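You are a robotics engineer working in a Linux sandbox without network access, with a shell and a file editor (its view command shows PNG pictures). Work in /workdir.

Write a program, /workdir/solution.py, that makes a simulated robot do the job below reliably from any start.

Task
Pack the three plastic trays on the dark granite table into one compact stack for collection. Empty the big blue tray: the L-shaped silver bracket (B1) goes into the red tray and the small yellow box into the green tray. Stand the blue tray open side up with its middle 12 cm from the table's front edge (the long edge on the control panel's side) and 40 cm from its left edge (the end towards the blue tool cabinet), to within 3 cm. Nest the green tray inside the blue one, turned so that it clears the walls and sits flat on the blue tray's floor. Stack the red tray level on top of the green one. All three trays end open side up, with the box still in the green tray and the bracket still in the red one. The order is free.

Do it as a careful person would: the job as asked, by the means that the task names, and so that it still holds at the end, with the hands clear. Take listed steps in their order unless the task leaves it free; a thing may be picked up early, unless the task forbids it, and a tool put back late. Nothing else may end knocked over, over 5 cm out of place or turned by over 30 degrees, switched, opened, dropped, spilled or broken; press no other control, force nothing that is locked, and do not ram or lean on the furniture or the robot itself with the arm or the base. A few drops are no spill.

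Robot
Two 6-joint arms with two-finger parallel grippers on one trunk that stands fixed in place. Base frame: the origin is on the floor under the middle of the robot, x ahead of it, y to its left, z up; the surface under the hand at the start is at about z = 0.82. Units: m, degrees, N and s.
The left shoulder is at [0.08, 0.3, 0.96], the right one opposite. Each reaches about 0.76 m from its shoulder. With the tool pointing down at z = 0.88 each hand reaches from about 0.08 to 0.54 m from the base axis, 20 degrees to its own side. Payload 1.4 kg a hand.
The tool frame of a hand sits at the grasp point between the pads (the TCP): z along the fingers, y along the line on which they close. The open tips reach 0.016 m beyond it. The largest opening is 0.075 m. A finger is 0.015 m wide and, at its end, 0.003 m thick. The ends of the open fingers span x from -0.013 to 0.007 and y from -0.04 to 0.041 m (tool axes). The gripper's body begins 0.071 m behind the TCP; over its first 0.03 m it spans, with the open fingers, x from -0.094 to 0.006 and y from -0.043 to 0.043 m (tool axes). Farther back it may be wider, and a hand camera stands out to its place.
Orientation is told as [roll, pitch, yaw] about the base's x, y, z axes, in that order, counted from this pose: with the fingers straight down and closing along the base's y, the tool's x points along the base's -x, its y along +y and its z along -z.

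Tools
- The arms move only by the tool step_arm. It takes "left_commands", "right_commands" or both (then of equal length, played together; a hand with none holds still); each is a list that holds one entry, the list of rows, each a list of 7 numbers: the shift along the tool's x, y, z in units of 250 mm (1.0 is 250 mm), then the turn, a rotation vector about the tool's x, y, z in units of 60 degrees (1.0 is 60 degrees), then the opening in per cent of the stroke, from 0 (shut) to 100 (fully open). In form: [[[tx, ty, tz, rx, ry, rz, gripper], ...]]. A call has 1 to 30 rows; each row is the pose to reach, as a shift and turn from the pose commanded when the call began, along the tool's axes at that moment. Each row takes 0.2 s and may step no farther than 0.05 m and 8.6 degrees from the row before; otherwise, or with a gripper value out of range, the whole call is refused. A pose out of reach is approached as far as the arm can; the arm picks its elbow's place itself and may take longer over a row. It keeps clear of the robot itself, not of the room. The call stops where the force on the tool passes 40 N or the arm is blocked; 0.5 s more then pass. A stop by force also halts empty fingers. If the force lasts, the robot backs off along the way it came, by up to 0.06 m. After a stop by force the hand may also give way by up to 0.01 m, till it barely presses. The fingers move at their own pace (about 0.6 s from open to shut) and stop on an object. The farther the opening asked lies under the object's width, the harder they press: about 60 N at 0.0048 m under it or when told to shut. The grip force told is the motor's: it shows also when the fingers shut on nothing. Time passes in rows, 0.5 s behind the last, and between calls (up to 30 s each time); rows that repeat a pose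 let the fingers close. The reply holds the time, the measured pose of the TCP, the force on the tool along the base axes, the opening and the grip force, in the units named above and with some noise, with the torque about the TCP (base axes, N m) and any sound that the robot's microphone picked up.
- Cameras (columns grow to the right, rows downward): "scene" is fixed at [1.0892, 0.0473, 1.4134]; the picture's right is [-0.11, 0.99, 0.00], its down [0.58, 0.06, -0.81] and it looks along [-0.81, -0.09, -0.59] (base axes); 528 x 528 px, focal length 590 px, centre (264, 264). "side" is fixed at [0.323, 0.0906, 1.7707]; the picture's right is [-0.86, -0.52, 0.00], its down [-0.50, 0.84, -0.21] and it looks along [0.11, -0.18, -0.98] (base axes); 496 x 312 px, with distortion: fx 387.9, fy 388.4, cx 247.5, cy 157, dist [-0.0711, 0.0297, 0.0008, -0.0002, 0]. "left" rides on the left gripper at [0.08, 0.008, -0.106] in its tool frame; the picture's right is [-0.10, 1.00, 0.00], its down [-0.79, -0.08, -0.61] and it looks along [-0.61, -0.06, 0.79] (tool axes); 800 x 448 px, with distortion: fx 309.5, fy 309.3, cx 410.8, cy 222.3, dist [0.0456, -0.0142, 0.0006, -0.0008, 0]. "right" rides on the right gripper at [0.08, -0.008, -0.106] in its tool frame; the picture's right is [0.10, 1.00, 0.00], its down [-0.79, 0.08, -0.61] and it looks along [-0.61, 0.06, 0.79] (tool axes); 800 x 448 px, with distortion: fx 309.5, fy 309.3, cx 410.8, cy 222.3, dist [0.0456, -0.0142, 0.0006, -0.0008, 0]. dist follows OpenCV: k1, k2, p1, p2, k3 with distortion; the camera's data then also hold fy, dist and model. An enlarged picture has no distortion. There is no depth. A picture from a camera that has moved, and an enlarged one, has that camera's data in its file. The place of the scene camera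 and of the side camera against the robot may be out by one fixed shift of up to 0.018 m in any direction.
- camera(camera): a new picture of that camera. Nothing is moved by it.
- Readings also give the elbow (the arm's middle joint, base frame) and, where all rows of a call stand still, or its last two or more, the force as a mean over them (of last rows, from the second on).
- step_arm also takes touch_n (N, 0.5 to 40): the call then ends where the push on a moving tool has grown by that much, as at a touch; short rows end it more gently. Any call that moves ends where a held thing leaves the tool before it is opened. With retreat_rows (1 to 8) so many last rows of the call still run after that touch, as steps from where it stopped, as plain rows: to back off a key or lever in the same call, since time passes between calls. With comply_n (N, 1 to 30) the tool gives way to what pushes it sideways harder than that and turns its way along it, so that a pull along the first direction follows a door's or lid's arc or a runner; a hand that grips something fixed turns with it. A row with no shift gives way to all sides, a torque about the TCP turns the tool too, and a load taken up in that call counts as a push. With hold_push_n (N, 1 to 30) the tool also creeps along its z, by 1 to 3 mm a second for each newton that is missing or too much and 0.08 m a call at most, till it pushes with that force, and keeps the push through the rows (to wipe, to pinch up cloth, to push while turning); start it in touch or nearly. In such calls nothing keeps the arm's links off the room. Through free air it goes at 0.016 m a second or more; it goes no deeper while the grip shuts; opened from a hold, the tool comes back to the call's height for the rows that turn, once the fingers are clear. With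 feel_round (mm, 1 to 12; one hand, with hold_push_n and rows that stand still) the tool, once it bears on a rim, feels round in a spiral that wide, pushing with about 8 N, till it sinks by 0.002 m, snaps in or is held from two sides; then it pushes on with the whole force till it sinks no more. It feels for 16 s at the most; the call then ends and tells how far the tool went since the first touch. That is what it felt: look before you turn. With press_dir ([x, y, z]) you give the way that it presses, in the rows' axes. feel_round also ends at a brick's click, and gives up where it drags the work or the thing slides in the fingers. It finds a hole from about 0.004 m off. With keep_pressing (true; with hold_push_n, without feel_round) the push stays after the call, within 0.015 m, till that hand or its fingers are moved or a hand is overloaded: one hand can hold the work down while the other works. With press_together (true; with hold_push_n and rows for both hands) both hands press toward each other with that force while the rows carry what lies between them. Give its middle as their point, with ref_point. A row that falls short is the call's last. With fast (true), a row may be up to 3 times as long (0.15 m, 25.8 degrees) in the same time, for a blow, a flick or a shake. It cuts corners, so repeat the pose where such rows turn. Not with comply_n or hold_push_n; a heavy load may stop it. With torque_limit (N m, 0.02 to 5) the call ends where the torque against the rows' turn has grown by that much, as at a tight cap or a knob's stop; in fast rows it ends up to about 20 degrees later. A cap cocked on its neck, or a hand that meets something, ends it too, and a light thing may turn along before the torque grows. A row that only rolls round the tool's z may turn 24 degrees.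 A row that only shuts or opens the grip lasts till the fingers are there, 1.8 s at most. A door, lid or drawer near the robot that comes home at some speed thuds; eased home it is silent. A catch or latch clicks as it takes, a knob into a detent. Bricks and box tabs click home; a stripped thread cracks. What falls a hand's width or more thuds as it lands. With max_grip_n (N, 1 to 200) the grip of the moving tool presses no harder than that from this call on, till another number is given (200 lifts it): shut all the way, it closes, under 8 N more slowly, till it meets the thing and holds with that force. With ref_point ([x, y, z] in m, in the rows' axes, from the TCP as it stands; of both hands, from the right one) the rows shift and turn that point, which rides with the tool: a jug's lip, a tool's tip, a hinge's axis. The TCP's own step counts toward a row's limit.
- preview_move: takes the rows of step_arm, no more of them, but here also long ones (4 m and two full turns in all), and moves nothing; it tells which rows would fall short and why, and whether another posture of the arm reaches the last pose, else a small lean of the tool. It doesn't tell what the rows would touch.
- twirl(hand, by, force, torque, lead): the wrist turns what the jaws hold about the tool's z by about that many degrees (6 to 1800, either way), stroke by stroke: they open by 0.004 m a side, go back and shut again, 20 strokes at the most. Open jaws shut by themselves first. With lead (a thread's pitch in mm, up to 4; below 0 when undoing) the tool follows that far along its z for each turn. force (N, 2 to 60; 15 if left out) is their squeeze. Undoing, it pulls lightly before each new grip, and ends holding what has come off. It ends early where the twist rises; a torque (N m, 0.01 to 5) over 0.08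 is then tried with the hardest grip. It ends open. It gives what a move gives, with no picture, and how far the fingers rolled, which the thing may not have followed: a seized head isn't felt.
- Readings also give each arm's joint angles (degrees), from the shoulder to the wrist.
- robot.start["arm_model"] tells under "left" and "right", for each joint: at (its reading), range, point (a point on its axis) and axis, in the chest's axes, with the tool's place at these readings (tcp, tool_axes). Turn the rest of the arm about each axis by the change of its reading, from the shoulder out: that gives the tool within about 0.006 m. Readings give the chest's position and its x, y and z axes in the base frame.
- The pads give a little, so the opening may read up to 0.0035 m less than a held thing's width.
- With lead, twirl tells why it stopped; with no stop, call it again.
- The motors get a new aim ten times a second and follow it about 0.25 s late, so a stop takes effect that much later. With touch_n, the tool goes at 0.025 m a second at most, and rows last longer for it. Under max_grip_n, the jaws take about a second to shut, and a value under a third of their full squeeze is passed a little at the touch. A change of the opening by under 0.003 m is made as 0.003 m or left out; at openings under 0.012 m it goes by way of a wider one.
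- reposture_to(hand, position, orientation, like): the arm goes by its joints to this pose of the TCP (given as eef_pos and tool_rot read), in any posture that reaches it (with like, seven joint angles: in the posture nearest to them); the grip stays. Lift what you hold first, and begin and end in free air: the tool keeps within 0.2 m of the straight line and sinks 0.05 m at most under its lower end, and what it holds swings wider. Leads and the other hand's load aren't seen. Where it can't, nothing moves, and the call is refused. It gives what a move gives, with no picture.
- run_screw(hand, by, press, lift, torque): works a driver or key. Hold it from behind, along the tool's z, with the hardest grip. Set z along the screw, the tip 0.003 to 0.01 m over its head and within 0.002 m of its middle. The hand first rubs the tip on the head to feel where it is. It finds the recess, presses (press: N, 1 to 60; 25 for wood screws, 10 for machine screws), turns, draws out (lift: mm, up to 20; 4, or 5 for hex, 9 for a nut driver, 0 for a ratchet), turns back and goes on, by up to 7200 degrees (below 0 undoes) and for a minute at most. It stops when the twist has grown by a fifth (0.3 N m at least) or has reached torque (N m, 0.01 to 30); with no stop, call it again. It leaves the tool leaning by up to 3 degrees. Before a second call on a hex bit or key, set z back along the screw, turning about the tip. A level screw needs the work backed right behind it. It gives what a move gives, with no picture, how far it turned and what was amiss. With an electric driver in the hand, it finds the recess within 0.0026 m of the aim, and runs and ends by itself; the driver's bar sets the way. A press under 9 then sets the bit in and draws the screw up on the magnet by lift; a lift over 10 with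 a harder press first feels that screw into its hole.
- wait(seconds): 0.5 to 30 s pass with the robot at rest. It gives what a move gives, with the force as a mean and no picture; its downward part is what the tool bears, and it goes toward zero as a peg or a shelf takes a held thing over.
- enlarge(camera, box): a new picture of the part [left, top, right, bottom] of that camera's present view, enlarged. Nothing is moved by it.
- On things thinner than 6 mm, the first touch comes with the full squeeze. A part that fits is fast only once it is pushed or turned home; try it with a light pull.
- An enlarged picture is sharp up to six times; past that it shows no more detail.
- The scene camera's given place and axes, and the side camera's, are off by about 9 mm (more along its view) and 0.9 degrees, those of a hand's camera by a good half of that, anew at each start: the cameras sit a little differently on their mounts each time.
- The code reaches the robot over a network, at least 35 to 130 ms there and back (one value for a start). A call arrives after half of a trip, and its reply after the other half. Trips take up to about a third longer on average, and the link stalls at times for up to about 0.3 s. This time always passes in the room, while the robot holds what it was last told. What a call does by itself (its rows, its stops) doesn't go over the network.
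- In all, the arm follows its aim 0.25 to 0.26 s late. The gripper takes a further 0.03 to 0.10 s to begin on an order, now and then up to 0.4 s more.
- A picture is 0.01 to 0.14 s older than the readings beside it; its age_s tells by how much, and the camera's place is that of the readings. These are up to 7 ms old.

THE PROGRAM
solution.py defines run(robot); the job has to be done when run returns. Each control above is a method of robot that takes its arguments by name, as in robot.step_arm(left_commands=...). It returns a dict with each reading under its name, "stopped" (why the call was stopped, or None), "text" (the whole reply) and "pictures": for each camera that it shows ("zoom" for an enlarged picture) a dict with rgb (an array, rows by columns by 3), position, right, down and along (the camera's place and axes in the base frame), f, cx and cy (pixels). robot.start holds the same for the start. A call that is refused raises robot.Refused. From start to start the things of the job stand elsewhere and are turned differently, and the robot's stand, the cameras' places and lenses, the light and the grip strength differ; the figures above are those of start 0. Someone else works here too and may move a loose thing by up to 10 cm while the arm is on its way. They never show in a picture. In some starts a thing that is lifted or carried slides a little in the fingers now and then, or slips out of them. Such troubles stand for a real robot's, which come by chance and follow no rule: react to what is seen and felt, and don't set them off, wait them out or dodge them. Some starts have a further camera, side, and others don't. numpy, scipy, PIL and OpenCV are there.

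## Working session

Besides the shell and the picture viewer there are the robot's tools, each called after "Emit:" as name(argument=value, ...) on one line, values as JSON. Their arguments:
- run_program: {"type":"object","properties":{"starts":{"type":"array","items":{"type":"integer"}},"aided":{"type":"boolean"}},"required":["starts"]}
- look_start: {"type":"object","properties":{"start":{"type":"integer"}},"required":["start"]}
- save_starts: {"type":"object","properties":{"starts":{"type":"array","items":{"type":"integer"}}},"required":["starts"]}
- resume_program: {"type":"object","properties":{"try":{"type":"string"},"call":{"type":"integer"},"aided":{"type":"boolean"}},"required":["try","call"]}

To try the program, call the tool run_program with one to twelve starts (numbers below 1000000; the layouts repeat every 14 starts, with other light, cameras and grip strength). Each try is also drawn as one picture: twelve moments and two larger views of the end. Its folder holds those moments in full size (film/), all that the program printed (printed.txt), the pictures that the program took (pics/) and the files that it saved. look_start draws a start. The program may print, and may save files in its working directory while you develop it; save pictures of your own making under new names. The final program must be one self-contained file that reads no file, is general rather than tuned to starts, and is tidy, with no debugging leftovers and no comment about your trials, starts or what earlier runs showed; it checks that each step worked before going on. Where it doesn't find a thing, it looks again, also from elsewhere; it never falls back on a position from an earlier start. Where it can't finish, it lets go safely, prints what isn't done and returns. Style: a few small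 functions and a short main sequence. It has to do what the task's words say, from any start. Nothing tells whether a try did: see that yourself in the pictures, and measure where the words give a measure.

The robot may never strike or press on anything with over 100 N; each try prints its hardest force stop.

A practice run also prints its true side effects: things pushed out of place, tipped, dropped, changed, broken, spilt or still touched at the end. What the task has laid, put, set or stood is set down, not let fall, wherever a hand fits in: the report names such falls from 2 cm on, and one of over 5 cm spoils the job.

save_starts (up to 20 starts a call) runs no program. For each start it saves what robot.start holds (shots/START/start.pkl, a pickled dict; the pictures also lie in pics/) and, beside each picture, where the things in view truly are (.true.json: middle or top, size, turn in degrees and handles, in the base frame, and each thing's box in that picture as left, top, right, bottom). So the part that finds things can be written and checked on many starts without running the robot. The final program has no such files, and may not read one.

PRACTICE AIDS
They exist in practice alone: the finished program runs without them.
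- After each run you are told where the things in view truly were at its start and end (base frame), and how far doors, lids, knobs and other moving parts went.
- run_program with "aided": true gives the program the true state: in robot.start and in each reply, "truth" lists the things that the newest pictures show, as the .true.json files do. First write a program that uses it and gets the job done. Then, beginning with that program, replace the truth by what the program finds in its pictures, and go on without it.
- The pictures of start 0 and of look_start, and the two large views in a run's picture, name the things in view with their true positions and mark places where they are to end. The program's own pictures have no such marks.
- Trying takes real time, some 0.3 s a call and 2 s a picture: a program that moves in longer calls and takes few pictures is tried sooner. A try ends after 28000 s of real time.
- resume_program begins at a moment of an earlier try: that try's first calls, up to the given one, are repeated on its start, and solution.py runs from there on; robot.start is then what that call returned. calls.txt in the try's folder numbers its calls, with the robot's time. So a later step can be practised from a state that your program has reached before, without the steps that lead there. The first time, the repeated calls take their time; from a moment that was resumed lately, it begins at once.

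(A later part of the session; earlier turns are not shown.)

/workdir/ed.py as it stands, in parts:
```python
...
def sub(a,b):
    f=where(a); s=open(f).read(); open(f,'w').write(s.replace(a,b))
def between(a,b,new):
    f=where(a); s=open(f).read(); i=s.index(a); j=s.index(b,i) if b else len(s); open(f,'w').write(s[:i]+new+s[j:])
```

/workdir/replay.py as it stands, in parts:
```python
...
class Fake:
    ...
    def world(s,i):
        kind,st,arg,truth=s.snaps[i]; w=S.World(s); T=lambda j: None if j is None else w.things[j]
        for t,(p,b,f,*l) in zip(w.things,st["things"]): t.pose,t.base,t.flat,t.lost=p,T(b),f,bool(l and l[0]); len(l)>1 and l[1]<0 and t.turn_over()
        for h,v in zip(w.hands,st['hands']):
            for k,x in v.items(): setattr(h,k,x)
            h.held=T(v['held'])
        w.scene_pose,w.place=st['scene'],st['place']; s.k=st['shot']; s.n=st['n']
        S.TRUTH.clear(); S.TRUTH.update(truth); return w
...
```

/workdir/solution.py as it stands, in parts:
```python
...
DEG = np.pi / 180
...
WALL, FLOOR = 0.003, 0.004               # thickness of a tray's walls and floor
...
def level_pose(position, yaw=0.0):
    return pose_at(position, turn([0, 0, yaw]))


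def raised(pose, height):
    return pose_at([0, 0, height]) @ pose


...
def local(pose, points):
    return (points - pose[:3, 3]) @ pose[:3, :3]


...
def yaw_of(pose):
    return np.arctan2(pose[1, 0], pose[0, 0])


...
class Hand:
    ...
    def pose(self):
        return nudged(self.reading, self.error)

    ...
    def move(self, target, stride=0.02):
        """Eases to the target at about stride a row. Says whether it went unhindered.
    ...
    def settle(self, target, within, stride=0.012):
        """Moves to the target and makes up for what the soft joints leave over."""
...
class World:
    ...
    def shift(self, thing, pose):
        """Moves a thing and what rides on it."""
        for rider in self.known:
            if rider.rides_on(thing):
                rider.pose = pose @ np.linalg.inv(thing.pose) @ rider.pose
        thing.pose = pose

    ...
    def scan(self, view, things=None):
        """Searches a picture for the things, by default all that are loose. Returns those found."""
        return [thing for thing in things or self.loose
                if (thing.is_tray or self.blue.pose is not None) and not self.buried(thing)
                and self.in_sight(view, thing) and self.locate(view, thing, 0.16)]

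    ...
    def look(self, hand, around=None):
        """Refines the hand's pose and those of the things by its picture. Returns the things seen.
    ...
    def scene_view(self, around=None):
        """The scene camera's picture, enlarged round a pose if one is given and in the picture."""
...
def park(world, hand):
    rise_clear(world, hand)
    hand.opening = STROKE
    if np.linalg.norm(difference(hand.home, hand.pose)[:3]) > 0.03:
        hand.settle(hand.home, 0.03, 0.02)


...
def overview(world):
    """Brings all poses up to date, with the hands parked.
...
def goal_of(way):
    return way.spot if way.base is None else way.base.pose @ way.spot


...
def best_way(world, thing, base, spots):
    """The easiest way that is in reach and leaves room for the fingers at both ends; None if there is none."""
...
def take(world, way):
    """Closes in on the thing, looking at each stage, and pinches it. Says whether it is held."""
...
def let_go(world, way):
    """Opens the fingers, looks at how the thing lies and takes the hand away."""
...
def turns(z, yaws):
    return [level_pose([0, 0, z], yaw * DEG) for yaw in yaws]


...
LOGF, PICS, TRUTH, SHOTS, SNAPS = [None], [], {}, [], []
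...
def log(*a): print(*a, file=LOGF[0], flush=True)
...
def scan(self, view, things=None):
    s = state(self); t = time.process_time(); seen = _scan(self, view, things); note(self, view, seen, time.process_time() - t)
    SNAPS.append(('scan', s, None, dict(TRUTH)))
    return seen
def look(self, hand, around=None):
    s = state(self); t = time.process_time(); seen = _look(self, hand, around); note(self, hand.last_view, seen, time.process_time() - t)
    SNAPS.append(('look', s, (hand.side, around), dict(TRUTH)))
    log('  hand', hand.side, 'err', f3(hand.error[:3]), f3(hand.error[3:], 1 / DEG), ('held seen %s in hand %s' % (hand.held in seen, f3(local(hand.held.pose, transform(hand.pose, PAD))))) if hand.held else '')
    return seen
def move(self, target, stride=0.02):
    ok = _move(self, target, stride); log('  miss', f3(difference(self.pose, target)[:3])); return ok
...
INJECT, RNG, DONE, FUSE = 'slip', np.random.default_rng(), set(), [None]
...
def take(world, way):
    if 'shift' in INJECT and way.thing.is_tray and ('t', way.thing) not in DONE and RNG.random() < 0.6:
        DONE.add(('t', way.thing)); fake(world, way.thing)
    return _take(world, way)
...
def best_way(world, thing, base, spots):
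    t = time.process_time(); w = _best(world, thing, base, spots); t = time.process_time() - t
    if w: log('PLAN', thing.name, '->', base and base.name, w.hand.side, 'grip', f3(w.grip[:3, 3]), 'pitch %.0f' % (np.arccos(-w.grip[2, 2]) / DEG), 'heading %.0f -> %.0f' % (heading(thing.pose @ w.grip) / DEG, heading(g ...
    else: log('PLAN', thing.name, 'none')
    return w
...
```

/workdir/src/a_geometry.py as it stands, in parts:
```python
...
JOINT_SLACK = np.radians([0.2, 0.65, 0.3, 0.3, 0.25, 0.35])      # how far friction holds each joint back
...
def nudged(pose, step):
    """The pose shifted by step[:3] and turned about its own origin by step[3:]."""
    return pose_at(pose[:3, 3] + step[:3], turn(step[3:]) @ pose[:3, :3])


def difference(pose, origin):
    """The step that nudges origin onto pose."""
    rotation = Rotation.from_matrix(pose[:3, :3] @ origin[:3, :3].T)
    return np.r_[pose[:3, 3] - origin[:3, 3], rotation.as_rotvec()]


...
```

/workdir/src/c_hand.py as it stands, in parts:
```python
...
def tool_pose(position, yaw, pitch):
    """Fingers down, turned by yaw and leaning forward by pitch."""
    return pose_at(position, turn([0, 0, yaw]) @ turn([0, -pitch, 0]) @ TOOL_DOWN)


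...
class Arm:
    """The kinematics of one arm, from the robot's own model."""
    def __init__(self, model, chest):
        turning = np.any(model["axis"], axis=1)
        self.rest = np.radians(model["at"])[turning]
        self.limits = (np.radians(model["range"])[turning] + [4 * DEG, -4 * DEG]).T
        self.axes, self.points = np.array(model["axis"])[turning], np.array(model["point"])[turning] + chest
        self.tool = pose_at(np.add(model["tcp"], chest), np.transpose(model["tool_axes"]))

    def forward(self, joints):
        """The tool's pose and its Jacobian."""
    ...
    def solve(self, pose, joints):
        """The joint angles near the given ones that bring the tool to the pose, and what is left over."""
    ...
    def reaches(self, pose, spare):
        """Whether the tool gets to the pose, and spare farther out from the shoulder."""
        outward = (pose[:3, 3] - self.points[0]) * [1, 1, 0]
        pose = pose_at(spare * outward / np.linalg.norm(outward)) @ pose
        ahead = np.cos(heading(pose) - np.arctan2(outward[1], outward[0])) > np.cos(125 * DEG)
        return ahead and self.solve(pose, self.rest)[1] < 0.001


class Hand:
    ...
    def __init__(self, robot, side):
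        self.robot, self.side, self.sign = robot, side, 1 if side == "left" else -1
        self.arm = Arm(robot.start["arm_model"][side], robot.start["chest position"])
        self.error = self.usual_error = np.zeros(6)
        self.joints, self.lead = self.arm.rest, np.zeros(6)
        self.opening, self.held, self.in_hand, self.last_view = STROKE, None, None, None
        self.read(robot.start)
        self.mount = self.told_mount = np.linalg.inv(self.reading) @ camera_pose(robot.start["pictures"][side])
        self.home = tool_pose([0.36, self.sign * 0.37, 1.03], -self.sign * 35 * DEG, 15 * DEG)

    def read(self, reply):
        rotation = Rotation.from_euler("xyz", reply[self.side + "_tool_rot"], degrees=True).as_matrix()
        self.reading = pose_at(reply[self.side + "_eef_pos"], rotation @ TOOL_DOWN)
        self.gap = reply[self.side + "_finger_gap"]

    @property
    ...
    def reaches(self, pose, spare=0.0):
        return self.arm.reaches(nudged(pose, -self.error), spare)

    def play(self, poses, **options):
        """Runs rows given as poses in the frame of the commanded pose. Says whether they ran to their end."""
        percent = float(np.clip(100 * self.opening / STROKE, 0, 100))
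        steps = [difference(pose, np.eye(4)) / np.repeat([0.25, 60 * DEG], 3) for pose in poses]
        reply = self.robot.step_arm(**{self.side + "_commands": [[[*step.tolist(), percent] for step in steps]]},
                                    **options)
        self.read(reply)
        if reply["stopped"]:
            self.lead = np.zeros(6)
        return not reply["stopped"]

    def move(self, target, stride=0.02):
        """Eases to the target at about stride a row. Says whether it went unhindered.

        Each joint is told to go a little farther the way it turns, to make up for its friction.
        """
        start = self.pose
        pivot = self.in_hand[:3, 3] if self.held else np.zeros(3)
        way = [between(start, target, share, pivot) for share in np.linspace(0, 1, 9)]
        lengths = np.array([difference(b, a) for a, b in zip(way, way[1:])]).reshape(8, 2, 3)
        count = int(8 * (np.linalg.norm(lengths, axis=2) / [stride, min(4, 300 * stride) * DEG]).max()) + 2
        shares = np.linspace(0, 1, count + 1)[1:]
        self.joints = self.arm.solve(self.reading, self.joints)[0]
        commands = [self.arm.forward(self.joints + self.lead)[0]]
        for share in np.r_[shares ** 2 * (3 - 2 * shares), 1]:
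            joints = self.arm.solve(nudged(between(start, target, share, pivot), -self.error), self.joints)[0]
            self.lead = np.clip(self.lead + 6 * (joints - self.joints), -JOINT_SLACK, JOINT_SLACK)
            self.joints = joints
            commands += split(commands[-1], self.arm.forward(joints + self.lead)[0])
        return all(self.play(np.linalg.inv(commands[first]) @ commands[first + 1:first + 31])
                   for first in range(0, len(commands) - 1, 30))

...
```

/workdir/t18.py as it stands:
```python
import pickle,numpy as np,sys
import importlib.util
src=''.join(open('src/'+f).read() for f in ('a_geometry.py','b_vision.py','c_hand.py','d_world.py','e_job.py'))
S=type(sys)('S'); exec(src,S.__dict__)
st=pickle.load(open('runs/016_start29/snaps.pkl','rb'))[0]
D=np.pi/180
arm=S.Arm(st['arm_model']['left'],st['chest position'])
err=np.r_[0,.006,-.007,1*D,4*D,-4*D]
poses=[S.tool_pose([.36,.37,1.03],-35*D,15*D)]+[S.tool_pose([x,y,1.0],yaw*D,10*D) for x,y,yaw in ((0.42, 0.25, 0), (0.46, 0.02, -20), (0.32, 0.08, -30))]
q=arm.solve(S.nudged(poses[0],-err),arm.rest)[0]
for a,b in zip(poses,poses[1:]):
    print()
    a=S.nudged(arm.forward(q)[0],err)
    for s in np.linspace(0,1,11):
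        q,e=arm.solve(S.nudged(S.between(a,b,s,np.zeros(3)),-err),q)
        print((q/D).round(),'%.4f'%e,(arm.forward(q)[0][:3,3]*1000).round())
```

View /workdir/m.png

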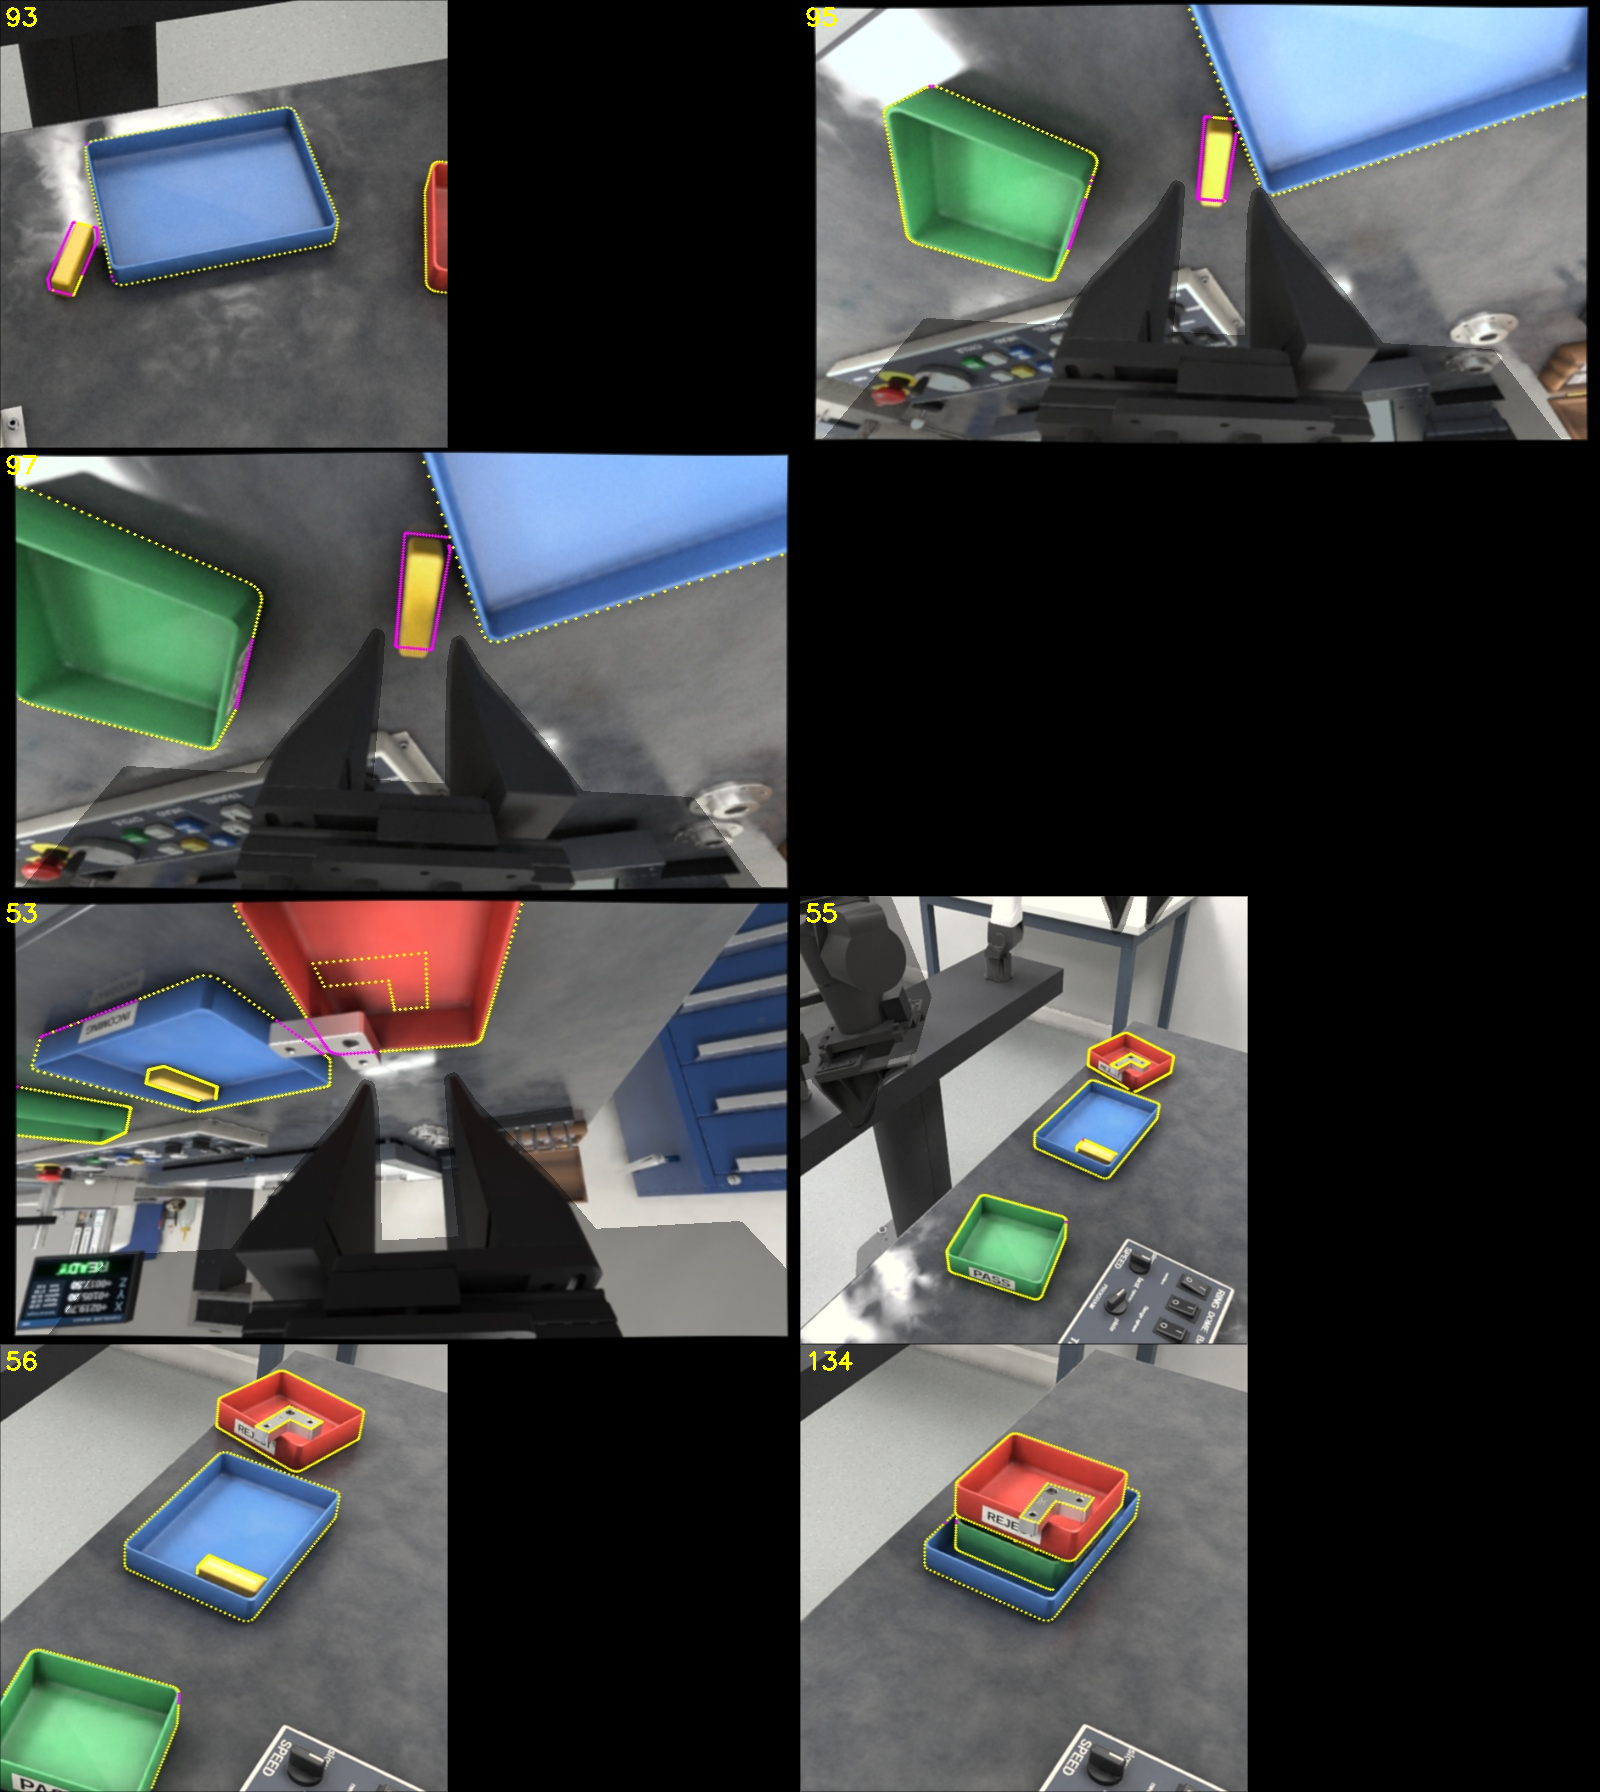

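```bash
cd /workdir && cat ed.py && cp -r src src_bak2 && python - <<'E'
from ed import *
between('    def solve(self, pose, joints):','    def reaches(self, pose, spare):','''    def solve(self, pose, joints):
        """The joint angles near the given ones that bring the tool nearest to the pose, and what is left over."""
        weights, best = np.array([1, 1, 1, 0.2, 0.2, 0.2]), (joints, np.inf)
        while best[1] > 0.0001:
            tool, jacobian = self.forward(joints)
            gap, jacobian = weights * difference(pose, tool), weights[:, None] * jacobian
            if np.linalg.norm(gap) > 0.97 * best[1]:
                break
            best, free = (joints, np.linalg.norm(gap)), np.ones(6, bool)
            for _ in range(2):
                step = (jacobian * free).T @ np.linalg.solve(jacobian * free @ jacobian.T + 2e-4 * np.eye(6), gap)
                free = np.clip(joints + step, *self.limits) != joints
            joints = np.clip(joints + step / max(1, 2 * np.abs(step).max()), *self.limits)
        return best

''')
E
grep -n "def solve" -A 18 src/c_hand.py; python t18.py
```

```text
import glob
def where(a):
    hits=[f for f in sorted(glob.glob('/workdir/src/*.py')) for _ in range(open(f).read().count(a))]
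    assert len(hits)==1,(hits,a); return hits[0]
def sub(a,b):
    f=where(a); s=open(f).read(); open(f,'w').write(s.replace(a,b))
def between(a,b,new):
    f=where(a); s=open(f).read(); i=s.index(a); j=s.index(b,i) if b else len(s); open(f,'w').write(s[:i]+new+s[j:])
51:    def solve(self, pose, joints):
52-        """The joint angles near the given ones that bring the tool nearest to the pose, and what is left over."""
53-        weights, best = np.array([1, 1, 1, 0.2, 0.2, 0.2]), (joints, np.inf)
54-        while best[1] > 0.0001:
55-            tool, jacobian = self.forward(joints)
56-            gap, jacobian = weights * difference(pose, tool), weights[:, None] * jacobian
57-            if np.linalg.norm(gap) > 0.97 * best[1]:
58-                break
59-            best, free = (joints, np.linalg.norm(gap)), np.ones(6, bool)
60-            for _ in range(2):
61-                step = (jacobian * free).T @ np.linalg.solve(jacobian * free @ jacobian.T + 2e-4 * np.eye(6), gap)
62-                free = np.clip(joints + step, *self.limits) != joints
63-            joints = np.clip(joints + step / max(1, 2 * np.abs(step).max()), *self.limits)
64-        return best
65-
66-    def reaches(self, pose, spare):
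67-        """Whether the tool gets to the pose, and spare farther out from the shoulder."""
68-        outward = (pose[:3, 3] - self.points[0]) * [1, 1, 0]
69-        pose = pose_at(spare * outward / np.linalg.norm(outward)) @ pose

[-13.   2.  89.  74.  78. -43.] 0.0000 [ 360.  364. 1037.]
[-10.   3.  89.  73.  80. -37.] 0.0000 [ 366.  352. 1034.]
[ -8.   4.  88.  72.  81. -31.] 0.0000 [ 372.  340. 1031.]
[ -5.   5.  88.  71.  83. -25.] 0.0000 [ 378.  328. 1028.]
[ -3.   6.  87.  70.  85. -19.] 0.0000 [ 384.  316. 1025.]
[ -1.   8.  86.  70.  86. -14.] 0.0000 [ 390.  304. 1022.]
[ 1.  9. 85. 70. 87. -8.] 0.0000 [ 396.  292. 1019.]
[ 3. 11. 83. 70. 89. -3.] 0.0000 [ 402.  280. 1016.]
[ 5. 13. 82. 70. 90.  2.] 0.0000 [ 408.  268. 1013.]
[ 7. 15. 80. 71. 91.  7.] 0.0000 [ 414.  256. 1010.]
[ 8. 17. 77. 71. 92. 12.] 0.0000 [ 420.  244. 1007.]

[ 8. 17. 77. 71. 92. 12.] 0.0000 [ 420.  244. 1007.]
[12. 19. 75. 72. 92. 14.] 0.0000 [ 424.  221. 1007.]
[15. 22. 72. 73. 93. 15.] 0.0000 [ 428.  198. 1007.]
[18. 24. 68. 74. 93. 16.] 0.0000 [ 432.  175. 1007.]
[21. 28. 63. 76. 94. 17.] 0.0000 [ 436.  152. 1007.]
[24. 31. 57. 78. 94. 18.] 0.0001 [ 440.  129. 1007.]
[27. 36. 50. 81. 94. 18.] 0.0000 [ 444.  106. 1007.]
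[29. 41. 41. 84. 94. 19.] 0.0006 [ 448.   83. 1007.]
[31. 44. 38. 84. 95. 19.] 0.0066 [ 449.   61. 1004.]
[34. 46. 33. 84. 95. 19.] 0.0132 [ 451.   40. 1002.]
[36. 49. 29. 84. 95. 19.] 0.0205 [452.  19. 999.]

[36. 49. 29. 84. 95. 19.] 0.0000 [452.  19. 999.]
[36. 43. 40. 79. 95. 18.] 0.0000 [ 439.   25. 1000.]
[36. 38. 48. 77. 95. 18.] 0.0000 [ 426.   30. 1000.]
[37. 34. 54. 75. 95. 17.] 0.0000 [ 413.   36. 1001.]
[37. 31. 60. 74. 95. 17.] 0.0000 [ 399.   41. 1002.]
[38. 27. 64. 73. 95. 16.] 0.0000 [ 386.   47. 1003.]
[39. 24. 69. 72. 95. 16.] 0.0000 [ 373.   52. 1004.]
[39. 21. 73. 71. 95. 16.] 0.0000 [ 360.   58. 1005.]
[40. 19. 76. 71. 95. 15.] 0.0000 [ 346.   63. 1005.]
[41. 16. 80. 71. 95. 15.] 0.0000 [ 333.   69. 1006.]
[41. 13. 83. 71. 95. 15.] 0.0000 [ 320.   74. 1007.]
```

```bash
cd /workdir && export OMP_NUM_THREADS=1 && python - <<'E'
from ed import *
sub('''        turning = np.any(model["axis"], axis=1)
''','''        turning = self.turning = np.any(model["axis"], axis=1)
''')
sub('''        self.joints, self.lead = self.arm.rest, np.zeros(6)
        self.opening, self.held''','''        self.lead = np.zeros(6)
        self.opening, self.held''')
sub('''        self.gap = reply[self.side + "_finger_gap"]
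''','''        self.joints = np.radians(reply[self.side + "_joint angles"])[self.arm.turning]
        self.gap = reply[self.side + "_finger_gap"]
''')
sub('''        self.joints = self.arm.solve(self.reading, self.joints)[0]
        commands = [self.arm.forward(self.joints + self.lead)[0]]
        for share in np.r_[shares ** 2 * (3 - 2 * shares), 1]:
            joints = self.arm.solve(nudged(between(start, target, share, pivot), -self.error), self.joints)[0]
            self.lead = np.clip(self.lead + 6 * (joints - self.joints), -JOINT_SLACK, JOINT_SLACK)
            self.joints = joints
''','''        joints = self.arm.solve(self.reading, self.joints)[0]
        commands = [self.arm.forward(joints + self.lead)[0]]
        for share in np.r_[shares ** 2 * (3 - 2 * shares), 1]:
            last, joints = joints, self.arm.solve(nudged(between(start, target, share, pivot), -self.error), joints)[0]
            self.lead = np.clip(self.lead + 6 * (joints - last), -JOINT_SLACK, JOINT_SLACK)
''')
E
cat > t19.py <<'E'
import pickle,numpy as np,sys,time
def load(d):
    src=''.join(open(d+'/'+f).read() for f in ('a_geometry.py','b_vision.py','c_hand.py','d_world.py','e_job.py'))
    S=type(sys)('S'); exec(src,S.__dict__); return S
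N,O=load('src'),load('src_bak2')
st=pickle.load(open('runs/016_start29/snaps.pkl','rb'))[0]; D=np.pi/180
an,ao=(S.Arm(st['arm_model']['left'],st['chest position']) for S in (N,O))
rng=np.random.default_rng(0); c={}
for i in range(3000):
    p=N.tool_pose([rng.uniform(.3,.65),rng.uniform(-.15,.4),rng.uniform(.83,.96)],rng.uniform(-130,100)*D,rng.uniform(-5,45)*D)
    k=(bool(an.reaches(p,0)),bool(ao.reaches(p,0))); c[k]=c.get(k,0)+1
print(c)
def rate(x,y,z,yaw,pitch):
    p=N.tool_pose([x,y,z],yaw*D,pitch*D); r=np.random.default_rng(1)
    return np.mean([an.solve(N.nudged(p,np.r_[r.normal(0,.007,3),r.normal(0,3*D,3)]),an.rest)[1]<.001 for _ in range(60)])
print('home',rate(.36,.37,1.03,-35,15))
for x,y,yaw in ((0.38, 0.27, -10), (0.42, 0.20, 15), (0.34, 0.22, -50), (0.44, 0.30, -25)): print('place',rate(x,y,1.02,yaw,10))
for z,pitch in ((1.0,10),(1.0,25),(.98,25)):
  print(z,pitch,[rate(x,y,z,yaw,pitch) for x,y,yaw in ((0.42, 0.25, 0), (0.46, 0.02, -20), (0.32, 0.08, -30),(.5,.22,0))])
E
python t19.py
```

```text
{(False, False): 1347, (True, True): 1646, (True, False): 7}
home 0.9666666666666667
place 0.9833333333333333
place 0.7166666666666667
place 0.9833333333333333
place 0.7
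1.0 10 [np.float64(0.9833333333333333), np.float64(0.0), np.float64(1.0), np.float64(0.21666666666666667)]
1.0 25 [np.float64(1.0), np.float64(0.9333333333333333), np.float64(1.0), np.float64(1.0)]
0.98 25 [np.float64(1.0), np.float64(1.0), np.float64(1.0), np.float64(1.0)]
```

```bash
cd /workdir && python - <<'E'
import pickle
st,sh,sn=pickle.load(open('runs/016_start29/snaps.pkl','rb'))
for k,s,a,t in sn:
    if s['n'] in (77,): print(t['angle bracket']); print(t['stylus box'])
E
cat build.sh
```

```text
{'name': 'angle bracket', 'centre': [0.504, 0.079, 0.856], 'size': [0.06, 0.046, 0.015], 'yaw': -50.0, 'tilt': 74, 'foot_top_z': [0.82, 0.892]}
{'name': 'stylus box', 'centre': [0.493, -0.105, 0.832], 'size': [0.06, 0.022, 0.016], 'yaw': -12.0, 'tilt': 0, 'foot_top_z': [0.824, 0.84]}
#!/bin/bash
cd /workdir
cat src/[a-e]_*.py > solution.py
[ "$1" = dev ] && cat src/z_dev.py >> solution.py
python3 -c "import ast;ast.parse(open('solution.py').read())" && wc -l solution.py
```

```bash
cd /workdir && cat > x_drop.py <<'E'

INJECT = ''
def pack(world):
    for item, tray, name in ((world.box, world.green, 'stylus box'), (world.bracket, world.red, 'angle bracket')):
        for k in range(3):
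            try: overview(world)
            except Unfinished: pass
            if item.lost: break
            way = best_way(world, item, tray, turns(FLOOR, range(0, 360, 45)))
            if not way or not take(world, way): break
            hand = way.hand; goal = goal_of(way); line = np.linspace(item.pose[:3, 3], goal[:3, 3], 200)
            t = tray if RNG.random() < .5 and item.base is not tray or item.base is not world.blue else world.blue
            d = np.max(np.abs(local(t.pose, line)[:, :2]) - t.size[:2] / 2, 1); i = np.argmin(np.abs(d - RNG.uniform(-.012, .012)))
            hand.settle(raised(hand.pose, .873 - item.pose[2, 3]), .005)
            spot = level_pose([*line[i, :2], .873], yaw_of(item.pose) + i / 200 * difference(goal, item.pose)[5])
            hand.settle(spot @ np.linalg.inv(hand.in_hand), .005); world.shift(item, hand.pose @ hand.in_hand)
            let_go(world, way); world.scan(world.scene_view()); tr = TRUTH[name]
            log('INJECT drop', name, tr['tilt'], tr['foot_top_z'])
            if tr['tilt'] % 180 > 8 or tr['foot_top_z'][0] > .835:
                P = spot[:3, 3]; log('INJECT views', name, robot_n(world))
                world.scan(world.scene_view(spot))
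                for dx, dy, dz in ((0, .1, .1), (.06, 0, .1), (0, -.1, .1)):
                    hand.move(tool_pose(P + [dx, dy * hand.sign, dz], -hand.sign * 20 * DEG, 30 * DEG)); world.look(hand)
                park(world, hand); item.lost = False; world.things = tuple(world.things); 
                if item is world.box: world.box.pose = level_pose(np.r_[tr['centre'][:2], .82], tr['yaw'] * DEG); globals()['sweep'] = lambda w: None
                break
def robot_n(world): return world.robot.n
E
./build.sh dev && cat x_drop.py >> solution.py
```

```text
1353 solution.py
```

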